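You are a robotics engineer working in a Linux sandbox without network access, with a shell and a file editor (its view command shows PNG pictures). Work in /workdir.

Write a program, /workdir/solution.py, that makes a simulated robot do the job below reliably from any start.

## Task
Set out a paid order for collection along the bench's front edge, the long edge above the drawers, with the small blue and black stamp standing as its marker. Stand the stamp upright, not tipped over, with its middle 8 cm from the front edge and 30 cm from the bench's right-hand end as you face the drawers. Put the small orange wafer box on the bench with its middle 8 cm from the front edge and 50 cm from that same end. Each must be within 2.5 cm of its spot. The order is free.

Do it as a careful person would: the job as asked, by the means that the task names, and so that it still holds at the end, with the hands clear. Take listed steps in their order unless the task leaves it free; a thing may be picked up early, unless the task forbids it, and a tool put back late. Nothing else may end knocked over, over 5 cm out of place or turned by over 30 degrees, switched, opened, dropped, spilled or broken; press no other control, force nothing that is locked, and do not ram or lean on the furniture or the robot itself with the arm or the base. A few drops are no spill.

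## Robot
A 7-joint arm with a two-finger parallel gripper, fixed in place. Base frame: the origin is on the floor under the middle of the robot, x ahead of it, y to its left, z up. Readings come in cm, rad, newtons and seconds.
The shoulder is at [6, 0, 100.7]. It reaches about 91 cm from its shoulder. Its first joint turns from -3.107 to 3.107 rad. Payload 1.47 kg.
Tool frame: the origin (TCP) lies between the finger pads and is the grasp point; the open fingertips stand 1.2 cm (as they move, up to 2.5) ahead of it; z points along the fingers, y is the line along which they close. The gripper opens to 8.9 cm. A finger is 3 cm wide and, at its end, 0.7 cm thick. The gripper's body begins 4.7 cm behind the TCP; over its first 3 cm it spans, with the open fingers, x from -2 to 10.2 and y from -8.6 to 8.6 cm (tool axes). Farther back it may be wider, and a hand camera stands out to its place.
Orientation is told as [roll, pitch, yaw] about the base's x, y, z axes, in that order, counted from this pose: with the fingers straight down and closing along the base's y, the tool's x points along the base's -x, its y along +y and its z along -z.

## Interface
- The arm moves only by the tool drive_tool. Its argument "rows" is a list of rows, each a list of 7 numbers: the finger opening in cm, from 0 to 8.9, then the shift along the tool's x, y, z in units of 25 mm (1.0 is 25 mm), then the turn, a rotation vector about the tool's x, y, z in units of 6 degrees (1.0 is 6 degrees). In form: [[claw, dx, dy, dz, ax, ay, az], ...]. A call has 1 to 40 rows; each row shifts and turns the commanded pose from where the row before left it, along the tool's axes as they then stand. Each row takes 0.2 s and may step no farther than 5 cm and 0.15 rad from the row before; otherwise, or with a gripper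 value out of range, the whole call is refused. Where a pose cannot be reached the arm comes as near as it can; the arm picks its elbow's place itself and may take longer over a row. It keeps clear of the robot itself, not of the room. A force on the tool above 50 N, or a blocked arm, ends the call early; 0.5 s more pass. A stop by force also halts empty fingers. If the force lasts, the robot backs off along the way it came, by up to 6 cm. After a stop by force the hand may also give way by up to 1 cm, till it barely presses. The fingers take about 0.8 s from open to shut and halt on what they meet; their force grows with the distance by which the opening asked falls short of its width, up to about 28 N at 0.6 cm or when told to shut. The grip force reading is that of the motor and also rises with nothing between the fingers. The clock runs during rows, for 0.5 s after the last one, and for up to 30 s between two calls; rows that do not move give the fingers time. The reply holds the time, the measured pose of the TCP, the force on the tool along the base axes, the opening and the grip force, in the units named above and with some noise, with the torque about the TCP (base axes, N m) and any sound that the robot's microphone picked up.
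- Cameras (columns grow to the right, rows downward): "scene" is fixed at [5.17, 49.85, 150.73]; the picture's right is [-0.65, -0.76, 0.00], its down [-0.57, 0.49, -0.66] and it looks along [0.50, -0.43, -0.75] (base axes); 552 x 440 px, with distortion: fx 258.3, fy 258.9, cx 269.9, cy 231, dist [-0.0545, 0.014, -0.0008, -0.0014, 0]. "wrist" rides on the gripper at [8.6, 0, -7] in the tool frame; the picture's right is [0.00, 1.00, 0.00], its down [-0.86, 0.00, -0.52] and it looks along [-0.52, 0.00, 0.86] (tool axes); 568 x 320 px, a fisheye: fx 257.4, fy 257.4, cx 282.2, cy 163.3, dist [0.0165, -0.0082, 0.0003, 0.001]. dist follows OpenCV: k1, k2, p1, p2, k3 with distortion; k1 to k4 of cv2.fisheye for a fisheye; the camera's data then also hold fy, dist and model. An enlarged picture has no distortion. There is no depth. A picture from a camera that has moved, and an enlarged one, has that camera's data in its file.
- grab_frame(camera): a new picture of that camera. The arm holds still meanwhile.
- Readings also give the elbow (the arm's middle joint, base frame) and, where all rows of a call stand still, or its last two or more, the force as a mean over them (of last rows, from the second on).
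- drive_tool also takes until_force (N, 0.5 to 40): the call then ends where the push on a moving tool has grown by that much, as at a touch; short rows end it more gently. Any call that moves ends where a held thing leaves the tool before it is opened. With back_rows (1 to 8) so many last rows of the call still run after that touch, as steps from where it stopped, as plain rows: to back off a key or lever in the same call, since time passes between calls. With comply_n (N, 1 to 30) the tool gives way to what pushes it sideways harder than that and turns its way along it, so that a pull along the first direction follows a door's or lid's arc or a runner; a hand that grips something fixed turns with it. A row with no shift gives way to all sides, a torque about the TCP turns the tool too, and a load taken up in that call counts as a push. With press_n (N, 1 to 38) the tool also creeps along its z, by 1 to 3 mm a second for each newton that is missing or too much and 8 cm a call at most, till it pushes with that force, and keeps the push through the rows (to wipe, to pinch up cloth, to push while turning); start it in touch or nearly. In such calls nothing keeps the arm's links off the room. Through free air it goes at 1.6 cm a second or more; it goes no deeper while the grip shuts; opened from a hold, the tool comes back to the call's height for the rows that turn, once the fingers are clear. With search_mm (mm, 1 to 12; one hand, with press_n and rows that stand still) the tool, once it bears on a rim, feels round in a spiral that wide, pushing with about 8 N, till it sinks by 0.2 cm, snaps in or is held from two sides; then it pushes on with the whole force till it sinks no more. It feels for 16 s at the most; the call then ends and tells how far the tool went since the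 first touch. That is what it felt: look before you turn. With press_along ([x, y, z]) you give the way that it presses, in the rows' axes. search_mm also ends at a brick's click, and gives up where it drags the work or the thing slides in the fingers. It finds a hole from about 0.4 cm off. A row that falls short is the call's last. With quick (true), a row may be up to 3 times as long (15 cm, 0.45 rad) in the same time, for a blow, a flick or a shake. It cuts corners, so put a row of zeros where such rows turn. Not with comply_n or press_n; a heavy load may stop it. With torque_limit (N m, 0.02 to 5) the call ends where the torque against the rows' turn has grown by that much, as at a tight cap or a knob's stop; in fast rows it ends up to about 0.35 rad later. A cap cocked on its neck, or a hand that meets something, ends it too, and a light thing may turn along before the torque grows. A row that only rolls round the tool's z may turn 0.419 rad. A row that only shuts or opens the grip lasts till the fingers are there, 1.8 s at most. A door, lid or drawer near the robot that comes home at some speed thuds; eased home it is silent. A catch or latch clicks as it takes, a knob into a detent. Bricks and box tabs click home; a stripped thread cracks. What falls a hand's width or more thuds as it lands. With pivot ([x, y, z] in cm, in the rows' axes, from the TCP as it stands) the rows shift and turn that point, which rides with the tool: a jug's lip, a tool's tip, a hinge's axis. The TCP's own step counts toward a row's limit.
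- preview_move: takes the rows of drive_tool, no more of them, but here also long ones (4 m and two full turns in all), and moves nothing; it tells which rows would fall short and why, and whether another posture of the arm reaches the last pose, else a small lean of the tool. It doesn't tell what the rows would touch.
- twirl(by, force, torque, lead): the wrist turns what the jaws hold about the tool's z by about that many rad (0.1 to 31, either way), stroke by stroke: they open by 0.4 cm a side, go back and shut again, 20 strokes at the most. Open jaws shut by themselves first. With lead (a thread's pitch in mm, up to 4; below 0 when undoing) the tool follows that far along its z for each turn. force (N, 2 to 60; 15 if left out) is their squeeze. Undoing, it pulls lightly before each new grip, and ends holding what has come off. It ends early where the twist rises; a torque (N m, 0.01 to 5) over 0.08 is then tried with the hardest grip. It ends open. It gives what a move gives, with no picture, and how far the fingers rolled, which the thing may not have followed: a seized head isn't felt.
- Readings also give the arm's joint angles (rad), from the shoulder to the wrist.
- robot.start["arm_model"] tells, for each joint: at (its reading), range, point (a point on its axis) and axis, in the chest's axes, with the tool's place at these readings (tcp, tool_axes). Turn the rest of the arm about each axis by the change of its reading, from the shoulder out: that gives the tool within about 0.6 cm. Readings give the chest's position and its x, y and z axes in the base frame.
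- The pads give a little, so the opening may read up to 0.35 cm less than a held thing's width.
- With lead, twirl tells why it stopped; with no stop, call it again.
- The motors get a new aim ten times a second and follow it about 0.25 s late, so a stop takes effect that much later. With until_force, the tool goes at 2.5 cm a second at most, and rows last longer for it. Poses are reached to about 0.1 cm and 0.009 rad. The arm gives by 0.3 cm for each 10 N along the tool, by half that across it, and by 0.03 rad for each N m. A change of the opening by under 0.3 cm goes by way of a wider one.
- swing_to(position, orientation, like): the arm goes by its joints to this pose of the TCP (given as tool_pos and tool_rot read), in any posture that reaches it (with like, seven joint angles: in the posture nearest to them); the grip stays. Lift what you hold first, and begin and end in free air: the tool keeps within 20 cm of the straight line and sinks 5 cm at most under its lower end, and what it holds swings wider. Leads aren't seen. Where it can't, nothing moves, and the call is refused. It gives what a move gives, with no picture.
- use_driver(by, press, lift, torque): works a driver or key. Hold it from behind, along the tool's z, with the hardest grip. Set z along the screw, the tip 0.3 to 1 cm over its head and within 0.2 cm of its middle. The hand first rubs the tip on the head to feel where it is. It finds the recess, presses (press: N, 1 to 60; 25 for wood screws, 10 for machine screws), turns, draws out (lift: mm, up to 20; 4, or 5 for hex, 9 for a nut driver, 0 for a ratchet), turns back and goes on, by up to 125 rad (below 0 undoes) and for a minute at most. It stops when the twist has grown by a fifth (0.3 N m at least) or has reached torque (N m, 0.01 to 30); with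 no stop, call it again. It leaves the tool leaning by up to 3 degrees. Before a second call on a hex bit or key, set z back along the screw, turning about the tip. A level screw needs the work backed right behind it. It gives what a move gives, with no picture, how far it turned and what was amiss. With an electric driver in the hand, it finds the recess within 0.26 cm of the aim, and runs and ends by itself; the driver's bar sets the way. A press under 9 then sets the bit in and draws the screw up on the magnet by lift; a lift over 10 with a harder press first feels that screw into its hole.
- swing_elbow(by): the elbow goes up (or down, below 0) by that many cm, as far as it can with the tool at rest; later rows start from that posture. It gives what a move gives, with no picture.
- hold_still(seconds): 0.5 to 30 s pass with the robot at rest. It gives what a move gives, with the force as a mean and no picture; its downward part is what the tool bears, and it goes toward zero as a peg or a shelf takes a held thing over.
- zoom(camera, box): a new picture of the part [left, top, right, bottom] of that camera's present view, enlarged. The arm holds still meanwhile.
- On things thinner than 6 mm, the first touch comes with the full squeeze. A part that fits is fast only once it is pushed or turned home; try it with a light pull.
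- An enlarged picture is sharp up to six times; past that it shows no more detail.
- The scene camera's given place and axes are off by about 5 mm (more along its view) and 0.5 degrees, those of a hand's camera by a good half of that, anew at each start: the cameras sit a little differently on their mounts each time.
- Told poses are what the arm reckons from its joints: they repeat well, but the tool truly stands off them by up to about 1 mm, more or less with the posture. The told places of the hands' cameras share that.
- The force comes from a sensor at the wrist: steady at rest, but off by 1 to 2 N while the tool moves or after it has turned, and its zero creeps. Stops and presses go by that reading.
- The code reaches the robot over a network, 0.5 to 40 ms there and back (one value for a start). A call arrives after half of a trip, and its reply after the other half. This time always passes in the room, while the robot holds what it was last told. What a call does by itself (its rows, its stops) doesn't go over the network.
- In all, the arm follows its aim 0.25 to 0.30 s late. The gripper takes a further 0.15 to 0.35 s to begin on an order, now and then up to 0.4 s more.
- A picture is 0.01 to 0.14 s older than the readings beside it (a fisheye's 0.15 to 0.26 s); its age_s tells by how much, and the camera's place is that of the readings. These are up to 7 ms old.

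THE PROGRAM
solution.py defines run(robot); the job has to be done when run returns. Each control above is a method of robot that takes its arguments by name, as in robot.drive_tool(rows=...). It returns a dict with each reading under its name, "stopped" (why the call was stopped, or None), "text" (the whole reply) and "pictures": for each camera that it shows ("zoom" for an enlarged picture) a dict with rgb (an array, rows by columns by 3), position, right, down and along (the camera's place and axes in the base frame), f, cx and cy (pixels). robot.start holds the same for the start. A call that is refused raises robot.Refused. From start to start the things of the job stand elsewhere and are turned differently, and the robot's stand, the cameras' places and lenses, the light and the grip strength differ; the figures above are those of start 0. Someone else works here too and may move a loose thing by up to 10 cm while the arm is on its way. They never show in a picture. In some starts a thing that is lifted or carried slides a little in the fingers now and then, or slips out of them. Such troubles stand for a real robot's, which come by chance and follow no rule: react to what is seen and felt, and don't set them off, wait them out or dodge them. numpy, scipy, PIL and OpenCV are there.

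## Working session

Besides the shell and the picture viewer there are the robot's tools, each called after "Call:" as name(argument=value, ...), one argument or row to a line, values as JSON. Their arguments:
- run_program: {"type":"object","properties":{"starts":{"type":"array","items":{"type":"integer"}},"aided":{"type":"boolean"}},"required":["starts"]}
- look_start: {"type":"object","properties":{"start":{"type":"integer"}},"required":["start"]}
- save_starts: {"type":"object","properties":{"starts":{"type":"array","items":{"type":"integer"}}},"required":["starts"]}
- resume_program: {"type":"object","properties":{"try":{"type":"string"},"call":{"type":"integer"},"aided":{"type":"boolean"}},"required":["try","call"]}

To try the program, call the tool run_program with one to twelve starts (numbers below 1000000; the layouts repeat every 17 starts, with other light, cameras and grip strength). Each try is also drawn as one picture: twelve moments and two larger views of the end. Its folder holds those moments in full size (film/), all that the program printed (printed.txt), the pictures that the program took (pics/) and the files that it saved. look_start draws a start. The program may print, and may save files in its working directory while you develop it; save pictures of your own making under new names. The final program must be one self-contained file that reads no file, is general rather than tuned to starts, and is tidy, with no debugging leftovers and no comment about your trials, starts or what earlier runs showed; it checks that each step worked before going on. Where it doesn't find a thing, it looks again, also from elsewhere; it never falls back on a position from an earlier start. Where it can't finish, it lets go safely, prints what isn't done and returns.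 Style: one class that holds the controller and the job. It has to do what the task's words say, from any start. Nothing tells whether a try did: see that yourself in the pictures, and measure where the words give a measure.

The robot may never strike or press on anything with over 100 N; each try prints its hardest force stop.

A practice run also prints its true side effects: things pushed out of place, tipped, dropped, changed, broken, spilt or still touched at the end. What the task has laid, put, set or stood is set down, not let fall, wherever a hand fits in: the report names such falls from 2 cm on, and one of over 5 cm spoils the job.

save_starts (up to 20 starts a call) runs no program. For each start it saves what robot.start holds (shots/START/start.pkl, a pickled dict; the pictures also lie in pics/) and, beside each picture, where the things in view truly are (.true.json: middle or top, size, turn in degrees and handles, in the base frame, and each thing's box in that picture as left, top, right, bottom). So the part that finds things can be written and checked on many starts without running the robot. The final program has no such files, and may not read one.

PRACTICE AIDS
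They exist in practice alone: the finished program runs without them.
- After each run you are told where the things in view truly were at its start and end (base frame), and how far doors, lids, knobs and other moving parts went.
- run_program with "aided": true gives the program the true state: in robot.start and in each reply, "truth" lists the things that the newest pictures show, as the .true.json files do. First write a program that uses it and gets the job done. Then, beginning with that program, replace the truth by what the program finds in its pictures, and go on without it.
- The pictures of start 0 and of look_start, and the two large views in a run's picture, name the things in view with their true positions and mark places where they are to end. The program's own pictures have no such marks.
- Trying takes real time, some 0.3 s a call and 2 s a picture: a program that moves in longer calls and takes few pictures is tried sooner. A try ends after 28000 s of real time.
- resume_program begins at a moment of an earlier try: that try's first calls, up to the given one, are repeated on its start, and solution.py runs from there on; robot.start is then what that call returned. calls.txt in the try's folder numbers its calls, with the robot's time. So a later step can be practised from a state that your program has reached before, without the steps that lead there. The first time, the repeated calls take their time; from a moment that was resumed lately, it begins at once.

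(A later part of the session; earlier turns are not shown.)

Call:
run_program(
  starts=[1,2,3,4,5,6,7,8,10,12,13,16],
  aided=true,
)

```text
start 1: the program ran to its end; ended at 56 s after 42 calls; force stops 0; side effects: none; picture: runs/003_start1/film.png
truly, at the start (base frame, cm): self-inking stamp middle [78.9, -18.7, 83.6], turned -90.0 degrees; bench corner top [69.0, 10.0, 80.0], turned -90.0 degrees; wafer box middle [62.6, 14.0, 81.5], turned -90.0 degrees
truly, at the end (base frame, cm): self-inking stamp middle [67.1, 3.0, 83.6], turned -90.0 degrees; bench corner top [69.0, 10.0, 80.0], turned -90.0 degrees; wafer box middle [67.0, 23.1, 81.5], turned -90.0 degrees
truly, parts that move: second tool cabinet drawer slides from 0 (shut) to 455 (open) mm: 0 at the start, 0 to 0 on the way, 0 at the end
 0.995, 0.81, 1.145, -0.59] | elbow: [32.9, -0.8, 113.38]
   clock: 39.0 | tool_pos: [78.87, -18.74, 85.45] | tool_rot: [0.002, 0.267, -3.14] | force: [0.2, 0.1, 0.1] | width: 8.89 | finger_force: 0.0 | joint angles: [-3.046, -1.094, 2.37, 0.962, 0.848, 1.08, -0.595] | elbow: [34.0, -1.0, 110.79]
   clock: 41.3 | tool_pos: [78.85, -18.71, 85.45] | tool_rot: [0.003, 0.263, -3.14] | force: [0.1, 0.0, -0.1] | mean force: [0.06, -0.05, -0.03] | width: 6.2 | finger_force: 24.4 | joint angles: [-3.046, -1.096, 2.368, 0.958, 0.846, 1.084, -0.592] | elbow: [34.0, -1.02, 110.71]
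   clock: 42.6 | tool_pos: [78.88, -18.68, 88.86] | tool_rot: [0.003, 0.265, -3.14] | force: [0.0, 0.0, -0.8] | width: 6.2 | finger_force: 24.9 | joint angles: [-3.056, -1.07, 2.346, 0.908, 0.833, 1.154, -0.569] | elbow: [33.72, -1.41, 111.6]
CHANGED lifted self-inking stamp self-inking stamp [78.9, -18.7, 83.6] [78.9, -18.7, 87.0] -90.0 0
   clock: 46.6 | tool_pos: [67.09, 3.05, 88.99] | tool_rot: [0.002, 0.255, 3.141] | force: [0.0, -0.3, -0.5] | width: 6.2 | finger_force: 24.8 | joint angles: [-2.225, -0.644, 2.121, 1.806, 0.744, 0.82, -0.412] | elbow: [21.6, 12.99, 122.48]
CHANGED over self-inking stamp self-inking stamp [78.9, -18.7, 87.0] [67.1, 3.0, 87.1] -90.0 1
   clock: 50.5 | tool_pos: [67.08, 3.07, 85.48] | tool_rot: [-0.003, 0.262, 3.141] | force: [0.0, 0.3, 0.6] | width: 6.2 | finger_force: 25.2 | joint angles: [-2.272, -0.677, 2.197, 1.836, 0.801, 0.738, -0.456] | elbow: [22.6, 13.1, 121.6] | stopped in row 17: the force on the tool changed by as much as was asked; the commanded pose now lies on the row's line, as far along as the tool got
CHANGED down self-inking stamp self-inking stamp [67.1, 3.0, 87.1] [67.2, 3.1, 83.6] -90.0 0
   clock: 51.8 | tool_pos: [67.08, 3.07, 85.48] | tool_rot: [-0.003, 0.262, 3.141] | force: [0.0, 0.0, 0.0] | mean force: [0.02, 0.07, 0.24] | width: 8.89 | finger_force: 0.0 | joint angles: [-2.272, -0.677, 2.197, 1.836, 0.801, 0.738, -0.456] | elbow: [22.6, 13.1, 121.6]
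   clock: 53.7 | tool_pos: [63.78, 2.97, 96.98] | tool_rot: [-0.005, 0.264, 3.141] | force: [0.2, -0.2, 0.1] | width: 8.89 | finger_force: 0.0 | joint angles: [-2.012, -0.443, 1.913, 1.871, 0.548, 0.904, -0.309] | elbow: [16.49, 10.71, 126.4]
   clock: 55.7 | tool_pos: [50.03, 10.1, 109.93] | tool_rot: [0.002, 0.752, 3.136] | force: [0.1, -0.3, -0.1] | width: 8.89 | finger_force: 0.1 | joint angles: [-0.677, -0.86, 0.798, 2.459, 0.799, 0.667, -0.314] | elbow: [-7.1, 15.31, 122.59]

start 2: the program ran to its end; ended at 55 s after 42 calls; force stops 0; side effects: none; picture: runs/003_start2/film.png
truly, at the start (base frame, cm): self-inking stamp middle [68.2, -1.4, 83.6], turned -90.0 degrees; bench corner top [64.0, 20.0, 80.0], turned -90.0 degrees; wafer box middle [70.0, 23.2, 81.5], turned -90.0 degrees
truly, at the end (base frame, cm): self-inking stamp middle [62.0, 13.0, 83.6], turned -90.0 degrees; bench corner top [64.0, 20.0, 80.0], turned -90.0 degrees; wafer box middle [61.9, 33.0, 81.5], turned -90.0 degrees
truly, parts that move: second tool cabinet drawer slides from 0 (shut) to 455 (open) mm: 0 at the start, 0 to 0 on the way, 0 at the end; third tool cabinet drawer slides from 0 (shut) to 455 (open) mm: 0 at the start, 0 to 0 on the way, 0 at the end
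ngles: [0.368, 0.634, -0.541, 1.428, 0.337, 1.175, 1.353] | elbow: [26.51, 5.0, 121.7]
   clock: 38.2 | tool_pos: [68.32, -1.4, 85.43] | tool_rot: [0.0, 0.0, 1.564] | force: [0.3, -0.1, 0.0] | width: 8.87 | finger_force: 0.0 | joint angles: [0.36, 0.693, -0.515, 1.478, 0.368, 1.066, 1.344] | elbow: [27.69, 5.41, 120.29]
   clock: 40.0 | tool_pos: [68.32, -1.41, 85.45] | tool_rot: [0.0, 0.0, 1.564] | force: [0.1, -0.1, 0.0] | mean force: [-0.01, -0.08, 0.0] | width: 3.4 | finger_force: 27.8 | joint angles: [0.36, 0.693, -0.515, 1.48, 0.368, 1.066, 1.342] | elbow: [27.69, 5.41, 120.29]
   clock: 41.3 | tool_pos: [68.16, -1.41, 88.93] | tool_rot: [-0.002, 0.0, 1.572] | force: [-0.1, -0.5, -0.1] | width: 3.4 | finger_force: 27.9 | joint angles: [0.365, 0.646, -0.527, 1.45, 0.34, 1.136, 1.351] | elbow: [26.82, 5.11, 121.38]
CHANGED lifted self-inking stamp self-inking stamp [68.3, -1.4, 83.6] [68.2, -1.4, 87.1] -90.0 0
   clock: 44.1 | tool_pos: [61.95, 13.05, 88.81] | tool_rot: [-0.002, 0.0, 1.572] | force: [0.0, 0.0, -0.1] | width: 3.4 | finger_force: 28.2 | joint angles: [0.656, 0.469, -0.506, 1.71, 0.258, 1.028, 1.63] | elbow: [21.31, 8.6, 124.69]
CHANGED over self-inking stamp self-inking stamp [68.2, -1.4, 87.1] [62.0, 13.0, 87.0] -90.0 0
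   clock: 47.9 | tool_pos: [61.95, 13.04, 85.45] | tool_rot: [-0.002, 0.0, 1.572] | force: [-0.2, 0.0, 0.2] | width: 3.4 | finger_force: 27.8 | joint angles: [0.642, 0.515, -0.485, 1.745, 0.286, 0.951, 1.613] | elbow: [22.31, 9.1, 123.89] | stopped in row 17: the force on the tool changed by as much as was asked; the commanded pose now lies on the row's line, as far along as the tool got
CHANGED down self-inking stamp self-inking stamp [62.0, 13.0, 87.0] [62.0, 13.0, 83.6] -90.0 0
   clock: 49.9 | tool_pos: [61.95, 13.0, 85.37] | tool_rot: [0.005, 0.004, 1.574] | force: [0.0, 0.2, -0.3] | mean force: [-0.1, 0.09, -0.31] | width: 8.87 | finger_force: 0.2 | joint angles: [0.642, 0.52, -0.485, 1.738, 0.283, 0.96, 1.614] | elbow: [22.31, 9.21, 123.79]
   clock: 51.8 | tool_pos: [62.0, 13.01, 97.56] | tool_rot: [0.001, 0.003, 1.564] | force: [-0.2, 0.4, -0.4] | width: 8.87 | finger_force: 0.1 | joint angles: [0.649, 0.396, -0.518, 1.553, 0.201, 1.248, 1.677] | elbow: [19.9, 7.31, 126.0]
   clock: 54.9 | tool_pos: [50.01, 19.93, 109.94] | tool_rot: [-0.005, 0.752, -3.14] | force: [-0.1, 0.3, 0.0] | width: 8.87 | finger_force: 0.0 | joint angles: [0.833, -0.438, -0.26, 2.337, -0.787, 0.702, 1.037] | elbow: [1.71, -6.7, 129.42]

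start 3: the program ran to its end; ended at 50 s after 42 calls; force stops 0; side effects: none; picture: runs/003_start3/film.png
truly, at the start (base frame, cm): self-inking stamp middle [78.2, 8.5, 83.6], turned -90.0 degrees; bench corner top [69.0, 20.0, 80.0], turned -90.0 degrees; wafer box middle [73.1, 24.5, 81.5], turned -90.0 degrees
truly, at the end (base frame, cm): self-inking stamp middle [69.7, 12.9, 83.6], turned -92.0 degrees; bench corner top [69.0, 20.0, 80.0], turned -90.0 degrees; wafer box middle [67.0, 33.0, 81.5], turned -90.0 degrees
truly, parts that move: second tool cabinet drawer slides from 0 (shut) to 455 (open) mm: 0 at the start, 0 to 0 on the way, 0 at the end; third tool cabinet drawer slides from 0 (shut) to 455 (open) mm: 0 at the start, 0 to 0 on the way, 0 at the end
4, 0.176, 3.135] | force: [1.5, 0.1, 0.5] | width: 8.88 | finger_force: 0.1 | joint angles: [0.339, 0.862, -0.387, 1.052, 0.309, 1.103, -0.005] | elbow: [30.59, 6.61, 116.1]
   clock: 37.4 | tool_pos: [78.2, 8.45, 85.4] | tool_rot: [-0.002, 0.175, -3.14] | force: [0.2, 0.1, 0.4] | width: 8.88 | finger_force: 0.1 | joint angles: [0.323, 0.942, -0.363, 1.051, 0.319, 1.025, -0.019] | elbow: [31.79, 6.7, 113.99]
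   clock: 39.5 | tool_pos: [78.2, 8.46, 85.41] | tool_rot: [-0.002, 0.175, -3.14] | force: [0.4, 0.0, 0.3] | mean force: [0.25, 0.06, 0.24] | width: 6.22 | finger_force: 22.7 | joint angles: [0.323, 0.941, -0.365, 1.051, 0.319, 1.025, -0.019] | elbow: [31.79, 6.7, 113.99]
   clock: 40.9 | tool_pos: [78.21, 8.44, 88.89] | tool_rot: [-0.002, 0.175, -3.14] | force: [-0.1, 0.1, -0.8] | width: 6.22 | finger_force: 22.6 | joint angles: [0.314, 0.915, -0.367, 0.997, 0.305, 1.103, -0.007] | elbow: [31.5, 6.3, 114.71]
CHANGED lifted self-inking stamp self-inking stamp [78.2, 8.4, 83.6] [78.2, 8.4, 86.8] -90.0 0
   clock: 43.3 | tool_pos: [66.97, 13.05, 88.96] | tool_rot: [0.005, 0.175, -3.139] | force: [-0.1, 0.2, 1.9] | width: 6.14 | finger_force: 21.6 | joint angles: [0.602, 0.51, -0.45, 1.684, 0.232, 0.833, 0.075] | elbow: [22.52, 8.5, 123.99]
CHANGED over self-inking stamp self-inking stamp [78.2, 8.4, 86.8] [69.7, 12.9, 83.6] -92.0 0
   clock: 44.4 | tool_pos: [67.0, 13.07, 88.97] | tool_rot: [0.007, 0.173, -3.138] | force: [-0.3, -0.2, 1.0] | width: 6.14 | finger_force: 21.7 | joint angles: [0.599, 0.511, -0.449, 1.681, 0.23, 0.836, 0.077] | elbow: [22.51, 8.5, 123.9] | stopped in row 3: the force on the tool changed by as much as was asked; the commanded pose now lies on the row's line, as far along as the tool got
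   clock: 46.0 | tool_pos: [66.97, 13.08, 88.94] | tool_rot: [0.007, 0.173, -3.138] | force: [0.0, 0.0, -0.2] | mean force: [-0.01, -0.05, 0.09] | width: 8.88 | finger_force: 0.0 | joint angles: [0.6, 0.51, -0.449, 1.682, 0.23, 0.834, 0.077] | elbow: [22.51, 8.51, 124.01]
   clock: 47.5 | tool_pos: [64.82, 13.02, 97.18] | tool_rot: [-0.001, 0.173, 3.135] | force: [0.0, 0.0, 0.0] | width: 8.88 | finger_force: 0.0 | joint angles: [0.637, 0.351, -0.476, 1.663, 0.15, 0.997, 0.133] | elbow: [19.09, 6.71, 126.59]
   clock: 49.6 | tool_pos: [50.03, 19.91, 110.0] | tool_rot: [0.0, 0.754, 3.142] | force: [0.2, -0.9, -1.1] | width: 8.88 | finger_force: 0.1 | joint angles: [0.745, -0.429, -0.185, 2.339, -0.747, 0.681, 1.012] | elbow: [1.09, -5.8, 129.5]

start 4: the program ran to its end; ended at 58 s after 46 calls; force stops 0; side effects: none; picture: runs/003_start4/film.png
truly, at the start (base frame, cm): self-inking stamp middle [70.0, -9.7, 83.6], turned -90.0 degrees; bench corner top [64.0, 20.0, 80.0], turned -90.0 degrees; wafer box middle [56.5, 29.0, 81.5], turned -90.0 degrees
truly, at the end (base frame, cm): self-inking stamp middle [62.0, 13.1, 83.6], turned -90.0 degrees; bench corner top [64.0, 20.0, 80.0], turned -90.0 degrees; wafer box middle [62.0, 32.8, 81.5], turned -90.0 degrees
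truly, parts that move: top tool cabinet drawer slides from 0 (shut) to 455 (open) mm: 0 at the start, 0 to 0 on the way, 0 at the end; second tool cabinet drawer slides from 0 (shut) to 455 (open) mm: 0 at the start, 0 to 0 on the way, 0 at the end
6, 1.203, 0.956, 1.477, 0.99] | elbow: [31.41, 8.2, 113.9]
   clock: 39.4 | tool_pos: [69.96, -9.77, 85.37] | tool_rot: [0.0, 0.003, 1.571] | force: [0.1, -0.1, 0.2] | width: 8.9 | finger_force: 0.0 | joint angles: [-2.62, -1.101, 1.946, 1.281, 1.002, 1.384, 0.955] | elbow: [31.8, 9.21, 112.2]
   clock: 41.1 | tool_pos: [69.97, -9.78, 85.4] | tool_rot: [-0.003, -0.002, 1.571] | force: [0.1, -0.1, 0.2] | mean force: [0.03, -0.11, 0.18] | width: 3.39 | finger_force: 27.9 | joint angles: [-2.62, -1.098, 1.946, 1.285, 1.007, 1.382, 0.951] | elbow: [31.79, 9.19, 112.29]
   clock: 42.5 | tool_pos: [69.97, -9.7, 88.84] | tool_rot: [-0.003, -0.002, 1.571] | force: [0.2, 0.2, -0.5] | width: 3.39 | finger_force: 28.0 | joint angles: [-2.627, -1.061, 1.918, 1.243, 0.977, 1.443, 0.972] | elbow: [31.5, 8.68, 113.42]
CHANGED lifted self-inking stamp self-inking stamp [70.0, -9.7, 83.6] [70.0, -9.6, 87.1] -90.0 0
   clock: 46.4 | tool_pos: [62.07, 13.11, 88.77] | tool_rot: [0.002, 0.005, 1.571] | force: [-0.3, 0.0, -0.4] | width: 3.39 | finger_force: 27.5 | joint angles: [-1.97, -0.958, 1.792, 1.639, 0.953, 1.349, 1.244] | elbow: [20.29, 20.7, 116.61]
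CHANGED over self-inking stamp self-inking stamp [70.0, -9.6, 87.1] [62.1, 13.2, 87.0] -90.0 0
   clock: 50.5 | tool_pos: [62.06, 12.98, 84.93] | tool_rot: [0.002, 0.004, 1.571] | force: [0.0, -0.1, 0.4] | width: 3.39 | finger_force: 27.5 | joint angles: [-1.981, -1.002, 1.841, 1.677, 1.004, 1.285, 1.218] | elbow: [20.79, 21.3, 115.29] | stopped in row 16: the force on the tool changed by as much as was asked; the commanded pose now lies on the row's line, as far along as the tool got
CHANGED down self-inking stamp self-inking stamp [62.1, 13.2, 87.0] [62.1, 13.1, 83.6] -90.0 0
   clock: 52.4 | tool_pos: [62.03, 12.96, 84.91] | tool_rot: [-0.002, -0.002, 1.571] | force: [0.3, -0.1, -0.5] | mean force: [0.15, -0.07, -0.13] | width: 8.9 | finger_force: 0.1 | joint angles: [-1.977, -0.998, 1.841, 1.684, 1.009, 1.279, 1.215] | elbow: [20.69, 21.32, 115.39]
   clock: 54.4 | tool_pos: [62.02, 13.03, 97.44] | tool_rot: [-0.004, 0.0, 1.569] | force: [0.1, 0.1, -0.2] | width: 8.9 | finger_force: 0.1 | joint angles: [-1.979, -0.869, 1.703, 1.51, 0.862, 1.508, 1.295] | elbow: [19.81, 18.92, 119.1]
   clock: 57.5 | tool_pos: [50.14, 20.05, 110.01] | tool_rot: [0.002, 0.747, 3.142] | force: [0.6, 0.5, 0.7] | width: 8.9 | finger_force: 0.1 | joint angles: [-0.689, -0.871, 0.99, 2.328, 0.728, 0.684, -0.042] | elbow: [-7.12, 16.4, 121.81]

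start 5: the program ran to its end; ended at 56 s after 42 calls; force stops 0; side effects: none; picture: runs/003_start5/film.png
truly, at the start (base frame, cm): self-inking stamp middle [71.5, -10.5, 83.6], turned -90.0 degrees; bench corner top [64.0, 10.0, 80.0], turned -90.0 degrees; wafer box middle [69.8, 25.9, 81.5], turned -90.0 degrees
truly, at the end (base frame, cm): self-inking stamp middle [61.9, 2.9, 83.6], turned -90.0 degrees; bench corner top [64.0, 10.0, 80.0], turned -90.0 degrees; wafer box middle [62.1, 22.9, 81.5], turned -90.0 degrees
, 0.833, -0.586, 1.117, 0.435, 1.314, 1.215] | elbow: [30.72, 1.4, 117.2]
   clock: 39.1 | tool_pos: [71.55, -10.38, 85.41] | tool_rot: [-0.002, 0.002, 1.571] | force: [0.0, 0.2, 0.2] | width: 8.89 | finger_force: 0.1 | joint angles: [0.192, 0.864, -0.565, 1.211, 0.452, 1.187, 1.192] | elbow: [31.19, 2.01, 116.39]
   clock: 41.3 | tool_pos: [71.54, -10.38, 85.41] | tool_rot: [-0.002, 0.002, 1.571] | force: [-0.1, 0.2, 0.2] | mean force: [0.0, 0.24, 0.15] | width: 3.38 | finger_force: 28.2 | joint angles: [0.192, 0.862, -0.565, 1.213, 0.452, 1.187, 1.192] | elbow: [31.19, 2.01, 116.39]
   clock: 42.7 | tool_pos: [71.43, -10.59, 88.94] | tool_rot: [-0.002, 0.002, 1.571] | force: [0.0, -0.1, -0.2] | width: 3.38 | finger_force: 27.7 | joint angles: [0.183, 0.827, -0.574, 1.166, 0.433, 1.26, 1.204] | elbow: [30.68, 1.71, 117.3]
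CHANGED lifted self-inking stamp self-inking stamp [71.5, -10.5, 83.6] [71.4, -10.7, 87.1] -90.0 0
   clock: 45.8 | tool_pos: [61.99, 3.01, 89.0] | tool_rot: [0.003, 0.0, 1.571] | force: [0.2, 0.2, -0.7] | width: 3.38 | finger_force: 28.2 | joint angles: [0.609, 0.457, -0.649, 1.765, 0.316, 1.03, 1.414] | elbow: [21.51, 6.9, 125.19]
CHANGED over self-inking stamp self-inking stamp [71.4, -10.7, 87.1] [62.0, 2.9, 87.2] -90.0 0
   clock: 49.5 | tool_pos: [61.96, 2.97, 85.47] | tool_rot: [0.001, -0.009, 1.571] | force: [0.1, 0.2, 0.3] | width: 3.38 | finger_force: 27.6 | joint angles: [0.586, 0.503, -0.618, 1.806, 0.361, 0.948, 1.382] | elbow: [22.59, 7.4, 124.28] | stopped in row 16: the force on the tool changed by as much as was asked; the commanded pose now lies on the row's line, as far along as the tool got
CHANGED down self-inking stamp self-inking stamp [62.0, 2.9, 87.2] [62.0, 2.9, 83.6] -90.0 1
   clock: 51.1 | tool_pos: [61.94, 3.03, 85.43] | tool_rot: [0.001, -0.007, 1.571] | force: [-0.2, -0.1, 0.2] | mean force: [-0.19, -0.03, 0.18] | width: 8.85 | finger_force: 0.1 | joint angles: [0.588, 0.503, -0.618, 1.806, 0.361, 0.948, 1.384] | elbow: [22.59, 7.4, 124.28]
   clock: 52.9 | tool_pos: [61.98, 3.07, 97.42] | tool_rot: [0.0, 0.0, 1.573] | force: [0.2, 0.1, -0.1] | width: 8.85 | finger_force: 0.0 | joint angles: [0.613, 0.367, -0.667, 1.63, 0.237, 1.227, 1.468] | elbow: [19.6, 5.59, 126.6]
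   clock: 56.2 | tool_pos: [49.95, 10.02, 110.03] | tool_rot: [0.002, 0.752, -3.14] | force: [1.2, -0.1, -1.5] | width: 8.85 | finger_force: 0.0 | joint angles: [0.723, -0.62, -0.375, 2.464, -0.77, 0.653, 0.81] | elbow: [-2.5, -10.1, 127.4]

start 6: the program ran to its end; ended at 53 s after 42 calls; force stops 0; side effects: none; picture: runs/003_start6/film.png
truly, at the start (base frame, cm): self-inking stamp middle [71.0, 0.8, 83.6], turned -90.0 degrees; bench corner top [64.0, 10.0, 80.0], turned -90.0 degrees; wafer box middle [71.0, 20.1, 81.5], turned -90.0 degrees
truly, at the end (base frame, cm): self-inking stamp middle [62.0, 3.0, 83.6], turned -90.0 degrees; bench corner top [64.0, 10.0, 80.0], turned -90.0 degrees; wafer box middle [62.1, 22.9, 81.5], turned -90.0 degrees
truly, parts that move: second tool cabinet drawer slides from 0 (shut) to 455 (open) mm: 0 at the start, 0 to 0 on the way, 0 at the end; third tool cabinet drawer slides from 0 (shut) to 455 (open) mm: 0 at the start, 0 to 0 on the way, 0 at the end
s: [-0.003, 0.688, 0.021, 1.248, -0.012, 1.206, 1.587] | elbow: [28.62, 0.0, 119.98]
   clock: 36.5 | tool_pos: [71.02, 0.82, 85.34] | tool_rot: [0.0, -0.002, 1.572] | force: [-0.1, -0.1, 0.1] | width: 8.88 | finger_force: 0.1 | joint angles: [-0.023, 0.733, 0.051, 1.319, -0.037, 1.091, 1.6] | elbow: [29.5, -0.31, 119.01]
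   clock: 38.4 | tool_pos: [71.03, 0.82, 85.34] | tool_rot: [0.0, -0.002, 1.572] | force: [-0.1, 0.1, 0.1] | mean force: [-0.11, -0.06, 0.17] | width: 3.4 | finger_force: 26.8 | joint angles: [-0.023, 0.733, 0.051, 1.319, -0.037, 1.091, 1.6] | elbow: [29.5, -0.31, 119.01]
   clock: 39.8 | tool_pos: [70.94, 0.83, 88.86] | tool_rot: [0.002, -0.002, 1.572] | force: [0.0, -0.2, 0.0] | width: 3.4 | finger_force: 26.7 | joint angles: [-0.021, 0.696, 0.047, 1.276, -0.031, 1.171, 1.597] | elbow: [28.81, -0.19, 119.8]
CHANGED lifted self-inking stamp self-inking stamp [71.0, 0.8, 83.6] [70.9, 0.8, 87.1] -90.0 0
   clock: 41.7 | tool_pos: [61.98, 3.02, 88.9] | tool_rot: [-0.004, 0.005, 1.572] | force: [0.0, 0.1, -0.6] | width: 3.4 | finger_force: 26.4 | joint angles: [0.01, 0.374, 0.051, 1.785, -0.028, 0.981, 1.644] | elbow: [21.58, 0.4, 126.1]
CHANGED over self-inking stamp self-inking stamp [70.9, 0.8, 87.1] [62.0, 3.0, 87.2] -90.0 0
   clock: 45.7 | tool_pos: [62.06, 3.03, 85.34] | tool_rot: [-0.002, 0.002, 1.567] | force: [-0.4, 0.1, 0.4] | width: 3.4 | finger_force: 27.0 | joint angles: [0.014, 0.424, 0.045, 1.817, -0.026, 0.899, 1.646] | elbow: [22.79, 0.51, 125.18] | stopped in row 17: the force on the tool changed by as much as was asked; the commanded pose now lies on the row's line, as far along as the tool got
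CHANGED down self-inking stamp self-inking stamp [62.0, 3.0, 87.2] [62.0, 3.0, 83.6] -90.0 0
   clock: 47.4 | tool_pos: [62.05, 3.03, 85.33] | tool_rot: [0.0, 0.0, 1.567] | force: [-0.3, 0.0, -0.2] | mean force: [-0.25, 0.07, 0.09] | width: 8.88 | finger_force: 0.0 | joint angles: [0.012, 0.424, 0.047, 1.817, -0.024, 0.899, 1.644] | elbow: [22.79, 0.51, 125.18]
   clock: 49.4 | tool_pos: [61.9, 3.02, 97.36] | tool_rot: [-0.002, 0.0, 1.567] | force: [-0.2, 0.2, 0.0] | width: 8.88 | finger_force: 0.1 | joint angles: [0.019, 0.298, 0.04, 1.642, -0.014, 1.201, 1.637] | elbow: [19.61, 0.5, 127.2]
   clock: 52.5 | tool_pos: [50.03, 10.02, 110.07] | tool_rot: [0.005, 0.749, -3.129] | force: [0.6, 0.1, -0.9] | width: 8.88 | finger_force: 0.1 | joint angles: [0.157, -0.583, 0.099, 2.505, -0.251, 0.501, 0.428] | elbow: [-5.69, -1.29, 128.0]

start 7: the program ran to its end; ended at 54 s after 42 calls; force stops 0; side effects: none; picture: runs/003_start7/film.png
truly, at the start (base frame, cm): self-inking stamp middle [76.1, -19.8, 83.6], turned -90.0 degrees; bench corner top [69.0, 10.0, 80.0], turned -90.0 degrees; wafer box middle [62.1, 14.5, 81.5], turned -90.0 degrees
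truly, at the end (base frame, cm): self-inking stamp middle [67.5, 3.0, 83.6], turned -90.0 degrees; bench corner top [69.0, 10.0, 80.0], turned -90.0 degrees; wafer box middle [67.0, 23.1, 81.5], turned -90.0 degrees
truly, parts that move: top tool cabinet drawer slides from 0 (shut) to 455 (open) mm: 0 at the start, 0 to 0 on the way, 0 at the end; second tool cabinet drawer slides from 0 (shut) to 455 (open) mm: 0 at the start, 0 to 0 on the way, 0 at the end
76.05, -19.82, 85.28] | tool_rot: [-0.002, 0.18, -3.138] | force: [0.0, 0.1, 0.1] | width: 8.9 | finger_force: 0.0 | joint angles: [-0.134, 0.939, -0.283, 1.037, 0.328, 1.031, -0.436] | elbow: [32.2, -5.0, 113.9]
   clock: 40.2 | tool_pos: [76.06, -19.84, 85.33] | tool_rot: [-0.002, 0.182, -3.138] | force: [0.0, 0.1, 0.2] | mean force: [0.09, 0.07, 0.23] | width: 6.21 | finger_force: 24.3 | joint angles: [-0.136, 0.939, -0.283, 1.037, 0.328, 1.031, -0.436] | elbow: [32.2, -5.11, 113.9]
   clock: 41.6 | tool_pos: [76.07, -19.82, 88.9] | tool_rot: [-0.004, 0.167, -3.138] | force: [0.0, 0.0, -0.5] | width: 6.21 | finger_force: 24.7 | joint angles: [-0.147, 0.929, -0.286, 0.948, 0.311, 1.14, -0.415] | elbow: [31.99, -5.29, 114.22]
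CHANGED lifted self-inking stamp self-inking stamp [76.1, -19.8, 83.6] [76.1, -19.8, 87.1] -90.0 1
   clock: 45.6 | tool_pos: [67.18, 3.0, 88.84] | tool_rot: [0.005, 0.175, 3.136] | force: [-0.1, -0.1, -0.5] | width: 6.21 | finger_force: 24.9 | joint angles: [0.318, 0.449, -0.304, 1.749, 0.162, 0.792, -0.045] | elbow: [22.79, 3.89, 124.91]
CHANGED over self-inking stamp self-inking stamp [76.1, -19.8, 87.1] [67.3, 3.0, 86.6] -90.0 2
   clock: 48.7 | tool_pos: [67.17, 2.97, 86.49] | tool_rot: [0.0, 0.175, 3.136] | force: [-0.2, 0.2, 0.6] | width: 6.21 | finger_force: 24.9 | joint angles: [0.337, 0.485, -0.325, 1.773, 0.204, 0.74, -0.075] | elbow: [23.59, 4.39, 124.31] | stopped in row 13: the force on the tool changed by as much as was asked; the commanded pose now lies on the row's line, as far along as the tool got
CHANGED down self-inking stamp self-inking stamp [67.3, 3.0, 86.6] [67.2, 3.0, 83.7] -90.0 3
   clock: 50.3 | tool_pos: [67.17, 2.97, 86.49] | tool_rot: [0.0, 0.175, -3.138] | force: [-0.1, 0.0, 0.0] | mean force: [-0.07, 0.07, 0.13] | width: 8.9 | finger_force: 0.0 | joint angles: [0.333, 0.483, -0.323, 1.773, 0.206, 0.74, -0.084] | elbow: [23.6, 4.31, 124.31]
   clock: 52.1 | tool_pos: [64.87, 3.08, 97.16] | tool_rot: [0.0, 0.178, 3.136] | force: [-0.2, 0.0, -0.2] | width: 8.9 | finger_force: 0.0 | joint angles: [0.372, 0.283, -0.356, 1.74, 0.108, 0.96, -0.012] | elbow: [18.72, 2.98, 127.5]
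CHANGED after self-inking stamp self-inking stamp [67.2, 3.0, 83.7] [67.5, 3.0, 83.6] -90.0 0
   clock: 54.1 | tool_pos: [49.91, 10.01, 109.96] | tool_rot: [0.0, 0.752, -3.14] | force: [0.0, 0.5, -0.3] | width: 8.9 | finger_force: 0.1 | joint angles: [0.361, -0.583, -0.082, 2.499, -0.466, 0.534, 0.593] | elbow: [-4.89, -4.61, 128.0]

start 8: the program ran to its end; ended at 53 s after 42 calls; force stops 0; side effects: none; picture: runs/003_start8/film.png
truly, at the start (base frame, cm): self-inking stamp middle [66.3, -10.0, 83.6], turned -90.0 degrees; bench corner top [59.0, 10.0, 80.0], turned -90.0 degrees; wafer box middle [62.7, 15.5, 81.5], turned -90.0 degrees
truly, at the end (base frame, cm): self-inking stamp middle [57.0, 3.1, 83.6], turned -90.0 degrees; bench corner top [59.0, 10.0, 80.0], turned -90.0 degrees; wafer box middle [57.0, 23.1, 81.5], turned -90.0 degrees; loose canister lid middle [80.3, 5.5, 80.6], turned -82.0 degrees; black strap middle [80.6, 18.6, 80.4], its own corners [[87.1, 18.8, 80.1], [85.9, 21.5, 80.1], [77.2, 22.4, 80.3], [80.0, 22.2, 80.5]], 90% lying open
truly, parts that move: second tool cabinet drawer slides from 0 (shut) to 455 (open) mm: 0 at the start, 0 to 0 on the way, 0 at the end; third tool cabinet drawer slides from 0 (shut) to 455 (open) mm: 0 at the start, 0 to 0 on the way, 0 at the end
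es: [0.281, 0.609, -0.593, 1.485, 0.353, 1.155, 1.199] | elbow: [26.29, 2.8, 122.3]
   clock: 36.9 | tool_pos: [66.3, -10.0, 85.33] | tool_rot: [0.0, -0.005, 1.571] | force: [0.2, -0.1, 0.0] | width: 8.89 | finger_force: 0.1 | joint angles: [0.265, 0.665, -0.56, 1.546, 0.394, 1.047, 1.171] | elbow: [27.51, 3.0, 121.0]
   clock: 38.9 | tool_pos: [66.29, -9.99, 85.36] | tool_rot: [0.002, -0.005, 1.571] | force: [0.2, -0.2, 0.1] | mean force: [0.15, -0.13, 0.06] | width: 3.41 | finger_force: 25.0 | joint angles: [0.265, 0.663, -0.56, 1.546, 0.393, 1.047, 1.171] | elbow: [27.51, 3.0, 121.0]
   clock: 40.2 | tool_pos: [66.27, -10.06, 88.97] | tool_rot: [0.0, -0.005, 1.571] | force: [0.1, 0.0, -0.6] | width: 3.41 | finger_force: 25.0 | joint angles: [0.269, 0.621, -0.576, 1.506, 0.365, 1.124, 1.19] | elbow: [26.6, 2.71, 122.0]
CHANGED lifted self-inking stamp self-inking stamp [66.3, -10.0, 83.6] [66.3, -10.1, 86.6] -90.0 1
   clock: 43.0 | tool_pos: [57.05, 3.04, 88.79] | tool_rot: [0.0, 0.004, 1.569] | force: [0.2, 0.0, -0.1] | width: 3.41 | finger_force: 24.7 | joint angles: [0.621, 0.267, -0.599, 1.997, 0.183, 0.93, 1.503] | elbow: [17.39, 4.51, 127.8]
CHANGED over self-inking stamp self-inking stamp [66.3, -10.1, 86.6] [57.0, 3.0, 86.5] -90.0 1
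   clock: 46.2 | tool_pos: [57.05, 3.08, 85.98] | tool_rot: [0.0, 0.002, 1.569] | force: [0.1, 0.2, 0.3] | width: 3.41 | finger_force: 24.7 | joint angles: [0.606, 0.316, -0.578, 2.025, 0.222, 0.862, 1.477] | elbow: [18.5, 5.2, 127.2] | stopped in row 13: the force on the tool changed by as much as was asked; the commanded pose now lies on the row's line, as far along as the tool got
CHANGED down self-inking stamp self-inking stamp [57.0, 3.0, 86.5] [57.0, 3.1, 83.6] -90.0 1
   clock: 48.1 | tool_pos: [57.07, 3.08, 85.97] | tool_rot: [0.0, 0.002, 1.569] | force: [-0.1, 0.1, 0.0] | mean force: [-0.06, 0.06, -0.02] | width: 8.89 | finger_force: 0.0 | joint angles: [0.604, 0.316, -0.578, 2.025, 0.223, 0.864, 1.475] | elbow: [18.59, 5.19, 127.2]
   clock: 49.9 | tool_pos: [57.01, 3.0, 97.39] | tool_rot: [0.0, 0.002, 1.569] | force: [-0.4, -0.1, -0.3] | width: 8.89 | finger_force: 0.0 | joint angles: [0.627, 0.159, -0.606, 1.861, 0.096, 1.152, 1.562] | elbow: [14.99, 2.79, 128.99]
   clock: 53.1 | tool_pos: [49.93, 10.03, 109.97] | tool_rot: [0.004, 0.754, -3.135] | force: [0.5, 0.0, -0.3] | width: 8.89 | finger_force: 0.1 | joint angles: [0.689, -0.616, -0.353, 2.471, -0.749, 0.635, 0.792] | elbow: [-2.78, -9.6, 127.51]

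start 10: the program ran to its end; ended at 57 s after 48 calls; force stops 0; side effects: none; picture: runs/003_start10/film.png
truly, at the start (base frame, cm): self-inking stamp middle [72.7, -0.4, 83.6], turned -90.0 degrees; bench corner top [64.0, 15.0, 80.0], turned -90.0 degrees; wafer box middle [57.1, 19.2, 81.5], turned -90.0 degrees
truly, at the end (base frame, cm): self-inking stamp middle [62.0, 8.0, 83.6], turned -90.0 degrees; bench corner top [64.0, 15.0, 80.0], turned -90.0 degrees; wafer box middle [62.1, 27.9, 81.5], turned -90.0 degrees
truly, parts that move: second tool cabinet drawer slides from 0 (shut) to 455 (open) mm: 0 at the start, 0 to 0 on the way, 0 at the end
t angles: [0.166, 0.785, -0.293, 1.112, 0.215, 1.274, 1.466] | elbow: [30.19, 2.49, 117.9]
   clock: 39.5 | tool_pos: [72.75, -0.44, 85.29] | tool_rot: [0.002, 0.002, 1.567] | force: [-0.1, -0.2, -0.3] | width: 8.87 | finger_force: 0.1 | joint angles: [0.169, 0.827, -0.284, 1.187, 0.227, 1.159, 1.457] | elbow: [30.89, 2.8, 116.79]
   clock: 41.5 | tool_pos: [72.76, -0.44, 85.33] | tool_rot: [0.0, 0.002, 1.571] | force: [-0.2, 0.0, -0.1] | mean force: [-0.16, 0.0, 0.02] | width: 3.41 | finger_force: 27.8 | joint angles: [0.169, 0.826, -0.284, 1.189, 0.225, 1.159, 1.454] | elbow: [30.89, 2.8, 116.79]
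   clock: 42.9 | tool_pos: [72.76, -0.39, 88.89] | tool_rot: [0.002, 0.002, 1.571] | force: [-0.2, 0.0, -0.9] | width: 3.41 | finger_force: 28.1 | joint angles: [0.168, 0.798, -0.29, 1.134, 0.216, 1.239, 1.463] | elbow: [30.4, 2.59, 117.61]
CHANGED lifted self-inking stamp self-inking stamp [72.7, -0.4, 83.6] [72.7, -0.4, 87.2] -90.0 0
   clock: 45.5 | tool_pos: [61.92, 7.95, 88.93] | tool_rot: [-0.004, -0.007, 1.57] | force: [-0.2, -0.1, -0.4] | width: 3.41 | finger_force: 27.9 | joint angles: [0.4, 0.401, -0.298, 1.765, 0.145, 0.993, 1.614] | elbow: [21.41, 4.8, 125.71]
CHANGED over self-inking stamp self-inking stamp [72.7, -0.4, 87.2] [61.9, 8.0, 87.2] -90.0 0
   clock: 49.5 | tool_pos: [62.01, 8.0, 85.33] | tool_rot: [0.0, 0.002, 1.571] | force: [0.0, 0.1, 0.4] | width: 3.41 | finger_force: 28.2 | joint angles: [0.394, 0.457, -0.29, 1.791, 0.157, 0.918, 1.609] | elbow: [22.69, 5.31, 124.8] | stopped in row 17: the force on the tool changed by as much as was asked; the commanded pose now lies on the row's line, as far along as the tool got
CHANGED down self-inking stamp self-inking stamp [61.9, 8.0, 87.2] [62.0, 8.0, 83.6] -90.0 0
   clock: 51.3 | tool_pos: [62.01, 8.0, 85.32] | tool_rot: [0.0, 0.0, 1.571] | force: [-0.1, 0.3, 0.2] | mean force: [0.04, 0.12, 0.17] | width: 8.87 | finger_force: 0.2 | joint angles: [0.394, 0.457, -0.29, 1.791, 0.159, 0.916, 1.609] | elbow: [22.69, 5.31, 124.8]
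   clock: 53.3 | tool_pos: [61.95, 8.0, 97.45] | tool_rot: [0.0, 0.0, 1.569] | force: [-0.3, 0.4, 0.2] | width: 8.87 | finger_force: 0.0 | joint angles: [0.403, 0.332, -0.309, 1.611, 0.105, 1.216, 1.646] | elbow: [19.7, 4.1, 126.81]
   clock: 56.5 | tool_pos: [49.88, 15.03, 109.89] | tool_rot: [0.008, 0.754, -3.131] | force: [-0.2, 0.0, 0.4] | width: 8.87 | finger_force: 0.1 | joint angles: [0.497, -0.513, -0.079, 2.433, -0.6, 0.592, 0.805] | elbow: [-2.5, -5.09, 128.8]

start 12: the program ran to its end; ended at 54 s after 42 calls; force stops 0; side effects: none; picture: runs/003_start12/film.png
truly, at the start (base frame, cm): self-inking stamp middle [70.3, -7.4, 83.6], turned -90.0 degrees; bench corner top [64.0, 10.0, 80.0], turned -90.0 degrees; wafer box middle [65.6, 9.0, 81.5], turned -90.0 degrees
truly, at the end (base frame, cm): self-inking stamp middle [62.1, 3.0, 83.6], turned -90.0 degrees; bench corner top [64.0, 10.0, 80.0], turned -90.0 degrees; wafer box middle [62.2, 23.1, 81.5], turned -90.0 degrees
truly, parts that move: top tool cabinet drawer slides from 0 (shut) to 455 (open) mm: 0 at the start, 0 to 0 on the way, 0 at the end; second tool cabinet drawer slides from 0 (shut) to 455 (open) mm: 0 at the start, 0 to 0 on the way, 0 at the end
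int angles: [0.073, 0.689, -0.279, 1.271, 0.182, 1.204, 1.361] | elbow: [28.6, 0.2, 120.09]
   clock: 37.4 | tool_pos: [70.28, -7.41, 85.31] | tool_rot: [-0.004, -0.005, 1.571] | force: [0.0, 0.2, 0.0] | width: 8.88 | finger_force: 0.0 | joint angles: [0.066, 0.733, -0.264, 1.344, 0.204, 1.089, 1.344] | elbow: [29.4, 0.2, 119.11]
   clock: 39.4 | tool_pos: [70.28, -7.42, 85.34] | tool_rot: [-0.004, -0.005, 1.571] | force: [0.0, 0.0, 0.2] | mean force: [0.02, 0.08, 0.14] | width: 3.4 | finger_force: 27.9 | joint angles: [0.066, 0.733, -0.264, 1.344, 0.204, 1.087, 1.344] | elbow: [29.4, 0.2, 119.11]
   clock: 40.8 | tool_pos: [70.32, -7.37, 88.89] | tool_rot: [0.004, 0.0, 1.571] | force: [0.1, 0.4, -0.5] | width: 3.4 | finger_force: 28.1 | joint angles: [0.07, 0.707, -0.272, 1.283, 0.19, 1.18, 1.356] | elbow: [28.91, 0.19, 119.7]
CHANGED lifted self-inking stamp self-inking stamp [70.3, -7.4, 83.6] [70.4, -7.4, 87.1] -90.0 1
   clock: 43.2 | tool_pos: [62.06, 3.0, 88.87] | tool_rot: [0.002, 0.0, 1.571] | force: [0.0, -0.1, -0.5] | width: 3.4 | finger_force: 28.5 | joint angles: [0.288, 0.393, -0.267, 1.773, 0.12, 0.995, 1.543] | elbow: [21.58, 3.2, 125.81]
CHANGED over self-inking stamp self-inking stamp [70.4, -7.4, 87.1] [62.1, 3.0, 87.1] -90.0 1
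   clock: 47.2 | tool_pos: [62.05, 3.06, 85.38] | tool_rot: [-0.009, 0.002, 1.57] | force: [0.0, -0.3, 0.6] | width: 3.4 | finger_force: 28.8 | joint angles: [0.284, 0.433, -0.26, 1.822, 0.134, 0.895, 1.536] | elbow: [22.6, 3.51, 125.19] | stopped in row 17: the force on the tool changed by as much as was asked; the commanded pose now lies on the row's line, as far along as the tool got
CHANGED down self-inking stamp self-inking stamp [62.1, 3.0, 87.1] [62.1, 3.0, 83.6] -90.0 1
   clock: 49.0 | tool_pos: [62.09, 2.96, 85.38] | tool_rot: [-0.009, 0.002, 1.57] | force: [0.0, -0.2, 0.0] | mean force: [0.02, -0.15, 0.14] | width: 8.84 | finger_force: 0.1 | joint angles: [0.283, 0.435, -0.26, 1.82, 0.136, 0.895, 1.532] | elbow: [22.61, 3.4, 125.09]
   clock: 51.0 | tool_pos: [61.98, 2.97, 97.4] | tool_rot: [0.002, 0.0, 1.571] | force: [0.0, -0.3, -0.2] | width: 8.84 | finger_force: 0.1 | joint angles: [0.29, 0.312, -0.278, 1.634, 0.091, 1.21, 1.564] | elbow: [19.6, 2.61, 126.99]
   clock: 54.2 | tool_pos: [50.04, 10.06, 109.97] | tool_rot: [0.007, 0.748, -3.137] | force: [-0.1, 0.3, -0.6] | width: 8.84 | finger_force: 0.0 | joint angles: [0.382, -0.576, -0.096, 2.489, -0.485, 0.545, 0.607] | elbow: [-4.5, -4.8, 128.1]

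start 13: the program ran to its end; ended at 57 s after 42 calls; force stops 0; side effects: none; picture: runs/003_start13/film.png
truly, at the start (base frame, cm): self-inking stamp middle [73.4, -1.8, 83.6], turned -90.0 degrees; bench corner top [64.0, 20.0, 80.0], turned -90.0 degrees; wafer box middle [56.3, 36.5, 81.5], turned -90.0 degrees
truly, at the end (base frame, cm): self-inking stamp middle [61.9, 13.1, 83.6], turned -90.0 degrees; bench corner top [64.0, 20.0, 80.0], turned -90.0 degrees; wafer box middle [62.0, 33.1, 81.5], turned -90.0 degrees
truly, parts that move: second tool cabinet drawer slides from 0 (shut) to 455 (open) mm: 0 at the start, 0 to 0 on the way, 0 at the end
, -0.14, 1.038, 0.108, 1.299, 1.499] | elbow: [30.93, 0.51, 117.01]
   clock: 39.0 | tool_pos: [73.47, -1.85, 85.44] | tool_rot: [-0.004, 0.002, 1.576] | force: [0.0, 0.1, 0.0] | width: 8.83 | finger_force: 0.1 | joint angles: [0.056, 0.841, -0.138, 1.138, 0.112, 1.166, 1.487] | elbow: [31.31, 0.71, 116.39]
   clock: 41.6 | tool_pos: [73.47, -1.84, 85.46] | tool_rot: [-0.004, 0.0, 1.576] | force: [0.1, -0.2, 0.0] | mean force: [0.06, -0.04, -0.03] | width: 3.41 | finger_force: 20.5 | joint angles: [0.056, 0.84, -0.138, 1.138, 0.112, 1.166, 1.487] | elbow: [31.31, 0.71, 116.39]
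   clock: 43.0 | tool_pos: [73.4, -1.86, 88.97] | tool_rot: [-0.002, 0.0, 1.566] | force: [0.1, -0.1, -0.4] | width: 3.41 | finger_force: 19.9 | joint angles: [0.056, 0.815, -0.143, 1.082, 0.108, 1.251, 1.497] | elbow: [30.89, 0.58, 117.01]
CHANGED lifted self-inking stamp self-inking stamp [73.4, -1.8, 83.6] [73.4, -1.8, 87.1] -90.0 0
   clock: 46.2 | tool_pos: [61.97, 13.02, 88.91] | tool_rot: [0.009, 0.005, 1.575] | force: [-0.1, -0.4, -0.4] | width: 3.41 | finger_force: 19.8 | joint angles: [0.328, 0.429, -0.117, 1.7, 0.054, 1.025, 1.761] | elbow: [22.19, 4.9, 125.2]
CHANGED over self-inking stamp self-inking stamp [73.4, -1.8, 87.1] [61.9, 13.0, 87.1] -90.0 1
   clock: 50.1 | tool_pos: [61.98, 13.01, 85.45] | tool_rot: [-0.004, 0.0, 1.565] | force: [0.0, 0.3, 0.1] | width: 3.41 | finger_force: 20.1 | joint angles: [0.328, 0.466, -0.115, 1.754, 0.063, 0.923, 1.763] | elbow: [23.1, 5.21, 124.52] | stopped in row 17: the force on the tool changed by as much as was asked; the commanded pose now lies on the row's line, as far along as the tool got
CHANGED down self-inking stamp self-inking stamp [61.9, 13.0, 87.1] [62.0, 13.1, 83.6] -90.0 0
   clock: 52.1 | tool_pos: [61.97, 13.0, 85.44] | tool_rot: [-0.004, 0.0, 1.565] | force: [0.0, 0.1, -0.3] | mean force: [-0.11, 0.19, -0.26] | width: 8.87 | finger_force: 0.1 | joint angles: [0.328, 0.466, -0.115, 1.754, 0.063, 0.922, 1.763] | elbow: [23.1, 5.21, 124.52]
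   clock: 53.9 | tool_pos: [61.97, 12.98, 97.36] | tool_rot: [0.002, -0.005, 1.574] | force: [-0.3, 0.1, -0.5] | width: 8.87 | finger_force: 0.0 | joint angles: [0.328, 0.354, -0.124, 1.566, 0.051, 1.225, 1.763] | elbow: [20.5, 4.21, 126.42]
   clock: 57.2 | tool_pos: [50.0, 19.99, 110.0] | tool_rot: [0.005, 0.752, -3.133] | force: [0.1, 0.1, -0.5] | width: 8.87 | finger_force: 0.1 | joint angles: [0.443, -0.426, 0.075, 2.354, -0.571, 0.613, 0.887] | elbow: [-0.8, -2.79, 129.61]

start 16: the program ran to its end; ended at 52 s after 42 calls; force stops 0; side effects: none; picture: runs/003_start16/film.png
truly, at the start (base frame, cm): self-inking stamp middle [72.3, -1.4, 83.6], turned -90.0 degrees; bench corner top [64.0, 10.0, 80.0], turned -90.0 degrees; wafer box middle [71.2, 31.9, 81.5], turned -90.0 degrees
truly, at the end (base frame, cm): self-inking stamp middle [62.1, 2.9, 83.6], turned -90.0 degrees; bench corner top [64.0, 10.0, 80.0], turned -90.0 degrees; wafer box middle [62.1, 22.9, 81.5], turned -90.0 degrees
truly, parts that move: top tool cabinet drawer slides from 0 (shut) to 455 (open) mm: 0 at the start, 0 to 0 on the way, 0 at the end; second tool cabinet drawer slides from 0 (shut) to 455 (open) mm: 0 at the start, 0 to 0 on the way, 0 at the end
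 | tool_pos: [72.27, -1.43, 85.33] | tool_rot: [-0.004, 0.0, 1.564] | force: [0.2, -0.1, 0.5] | width: 8.88 | finger_force: 0.0 | joint angles: [-0.44, 0.902, 0.693, 1.211, -0.564, 1.215, 1.829] | elbow: [30.5, -7.8, 115.7]
   clock: 38.5 | tool_pos: [72.33, -1.39, 85.33] | tool_rot: [-0.002, 0.0, 1.564] | force: [0.1, 0.2, -0.1] | mean force: [0.17, -0.08, 0.19] | width: 3.4 | finger_force: 27.6 | joint angles: [-0.454, 0.916, 0.724, 1.204, -0.593, 1.227, 1.841] | elbow: [30.59, -8.09, 115.41]
   clock: 39.8 | tool_pos: [72.23, -1.33, 88.93] | tool_rot: [0.0, 0.0, 1.572] | force: [-0.1, 0.0, -0.5] | width: 3.4 | finger_force: 28.0 | joint angles: [-0.445, 0.876, 0.731, 1.159, -0.562, 1.299, 1.812] | elbow: [30.1, -7.58, 116.5]
CHANGED lifted self-inking stamp self-inking stamp [72.4, -1.4, 83.6] [72.3, -1.4, 86.7] -90.0 4
   clock: 42.0 | tool_pos: [62.05, 2.89, 88.89] | tool_rot: [-0.002, 0.0, 1.571] | force: [0.4, 0.2, -0.5] | width: 3.4 | finger_force: 28.0 | joint angles: [-0.672, 0.534, 0.862, 1.759, -0.459, 1.061, 1.923] | elbow: [22.5, -7.97, 124.2]
CHANGED over self-inking stamp self-inking stamp [72.3, -1.4, 86.7] [62.2, 2.9, 86.6] -90.0 4
   clock: 45.3 | tool_pos: [62.05, 2.92, 86.04] | tool_rot: [0.0, 0.0, 1.571] | force: [0.0, -0.2, 0.2] | width: 3.4 | finger_force: 28.1 | joint angles: [-0.667, 0.583, 0.852, 1.787, -0.511, 1.007, 1.957] | elbow: [23.37, -8.71, 123.3] | stopped in row 14: the force on the tool changed by as much as was asked; the commanded pose now lies on the row's line, as far along as the tool got
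CHANGED down self-inking stamp self-inking stamp [62.2, 2.9, 86.6] [62.1, 2.9, 83.8] -90.0 4
   clock: 47.3 | tool_pos: [61.98, 2.99, 86.06] | tool_rot: [0.0, 0.002, 1.571] | force: [0.0, -0.2, 0.1] | mean force: [0.04, -0.05, 0.18] | width: 8.88 | finger_force: 0.1 | joint angles: [-0.667, 0.579, 0.85, 1.791, -0.511, 1.007, 1.957] | elbow: [23.29, -8.61, 123.29]
   clock: 49.1 | tool_pos: [62.05, 3.04, 97.42] | tool_rot: [-0.002, 0.002, 1.572] | force: [0.1, -0.2, -0.1] | width: 8.88 | finger_force: 0.0 | joint angles: [-0.702, 0.452, 0.935, 1.621, -0.38, 1.258, 1.873] | elbow: [20.6, -6.9, 125.69]
CHANGED after self-inking stamp self-inking stamp [62.1, 2.9, 83.8] [62.1, 2.9, 83.6] -90.0 0
   clock: 52.3 | tool_pos: [49.98, 9.96, 109.98] | tool_rot: [-0.004, 0.747, 3.138] | force: [0.4, -0.3, 0.0] | width: 8.88 | finger_force: 0.1 | joint angles: [-0.428, -0.717, 0.621, 2.492, 0.48, 0.546, -0.098] | elbow: [-7.31, 9.41, 125.6]
```

```bash
cd /workdir; for d in runs/003_start*; do echo $d; grep -E "CHANGED (survey|hover|near|around|shut|final|after)|CHANGED (lifted|over) wafer|out of reach" $d/printed.txt | sed 's/wafer box wafer box/W/; s/self-inking stamp self-inking stamp/S/' | cut -c1-120; done
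```

```text
runs/003_start1
CHANGED lifted W [62.7, 14.0, 81.5] [62.6, 14.0, 85.0] -90.0 1
CHANGED over W [62.6, 14.0, 85.0] [67.0, 22.9, 84.9] -90.0 1
runs/003_start10
CHANGED near W [57.1, 19.2, 81.5] [61.3, 23.3, 81.5] -86.0 0
CHANGED hover W [61.3, 23.3, 81.5] [63.9, 25.9, 81.5] -86.0 0
CHANGED lifted W [63.9, 25.9, 81.5] [63.9, 25.9, 84.9] -86.0 0
CHANGED over W [63.9, 25.9, 84.9] [62.1, 28.0, 85.0] -90.0 0
runs/003_start12
CHANGED lifted W [65.7, 9.0, 81.5] [65.6, 9.0, 84.9] -90.0 0
CHANGED over W [65.6, 9.0, 84.9] [62.1, 23.1, 84.8] -90.0 0
runs/003_start13
CHANGED lifted W [56.2, 36.5, 81.5] [56.3, 36.6, 85.0] -90.0 0
CHANGED over W [56.3, 36.6, 85.0] [62.0, 32.9, 85.0] -90.0 0
runs/003_start16
CHANGED lifted W [71.3, 31.9, 81.5] [71.3, 31.8, 84.9] -90.0 0
CHANGED over W [71.3, 31.8, 84.9] [62.1, 23.0, 84.9] -90.0 1
CHANGED after S [62.1, 2.9, 83.8] [62.1, 2.9, 83.6] -90.0 0
runs/003_start2
CHANGED lifted W [70.1, 23.2, 81.5] [70.0, 23.0, 85.0] -90.0 0
CHANGED over W [70.0, 23.0, 85.0] [62.0, 33.0, 85.2] -90.0 1
runs/003_start3
CHANGED lifted W [73.0, 24.5, 81.5] [73.1, 24.5, 85.0] -90.0 1
CHANGED over W [73.1, 24.5, 85.0] [67.1, 33.0, 85.1] -90.0 1
runs/003_start4
CHANGED near W [56.5, 29.0, 81.5] [58.4, 24.2, 81.5] -89.0 0
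CHANGED lifted W [58.5, 24.1, 81.5] [58.3, 24.0, 85.0] -89.0 0
CHANGED over W [58.3, 24.0, 85.0] [62.0, 32.9, 85.1] -90.0 0
runs/003_start5
CHANGED lifted W [69.8, 25.9, 81.5] [69.8, 25.8, 84.8] -90.0 0
CHANGED over W [69.8, 25.8, 84.8] [61.9, 23.0, 84.9] -90.0 0
runs/003_start6
CHANGED lifted W [71.0, 20.1, 81.5] [71.0, 20.0, 84.9] -90.0 1
CHANGED over W [71.0, 20.0, 84.9] [62.0, 22.9, 85.0] -90.0 0
runs/003_start7
CHANGED lifted W [62.0, 14.5, 81.5] [62.2, 14.5, 85.0] -90.0 0
CHANGED over W [62.2, 14.5, 85.0] [67.0, 23.1, 84.9] -90.0 0
CHANGED after S [67.2, 3.0, 83.7] [67.5, 3.0, 83.6] -90.0 0
runs/003_start8
CHANGED lifted W [62.7, 15.5, 81.5] [62.8, 15.6, 85.1] -90.0 0
CHANGED over W [62.8, 15.6, 85.1] [57.1, 23.1, 85.1] -90.0 0
```

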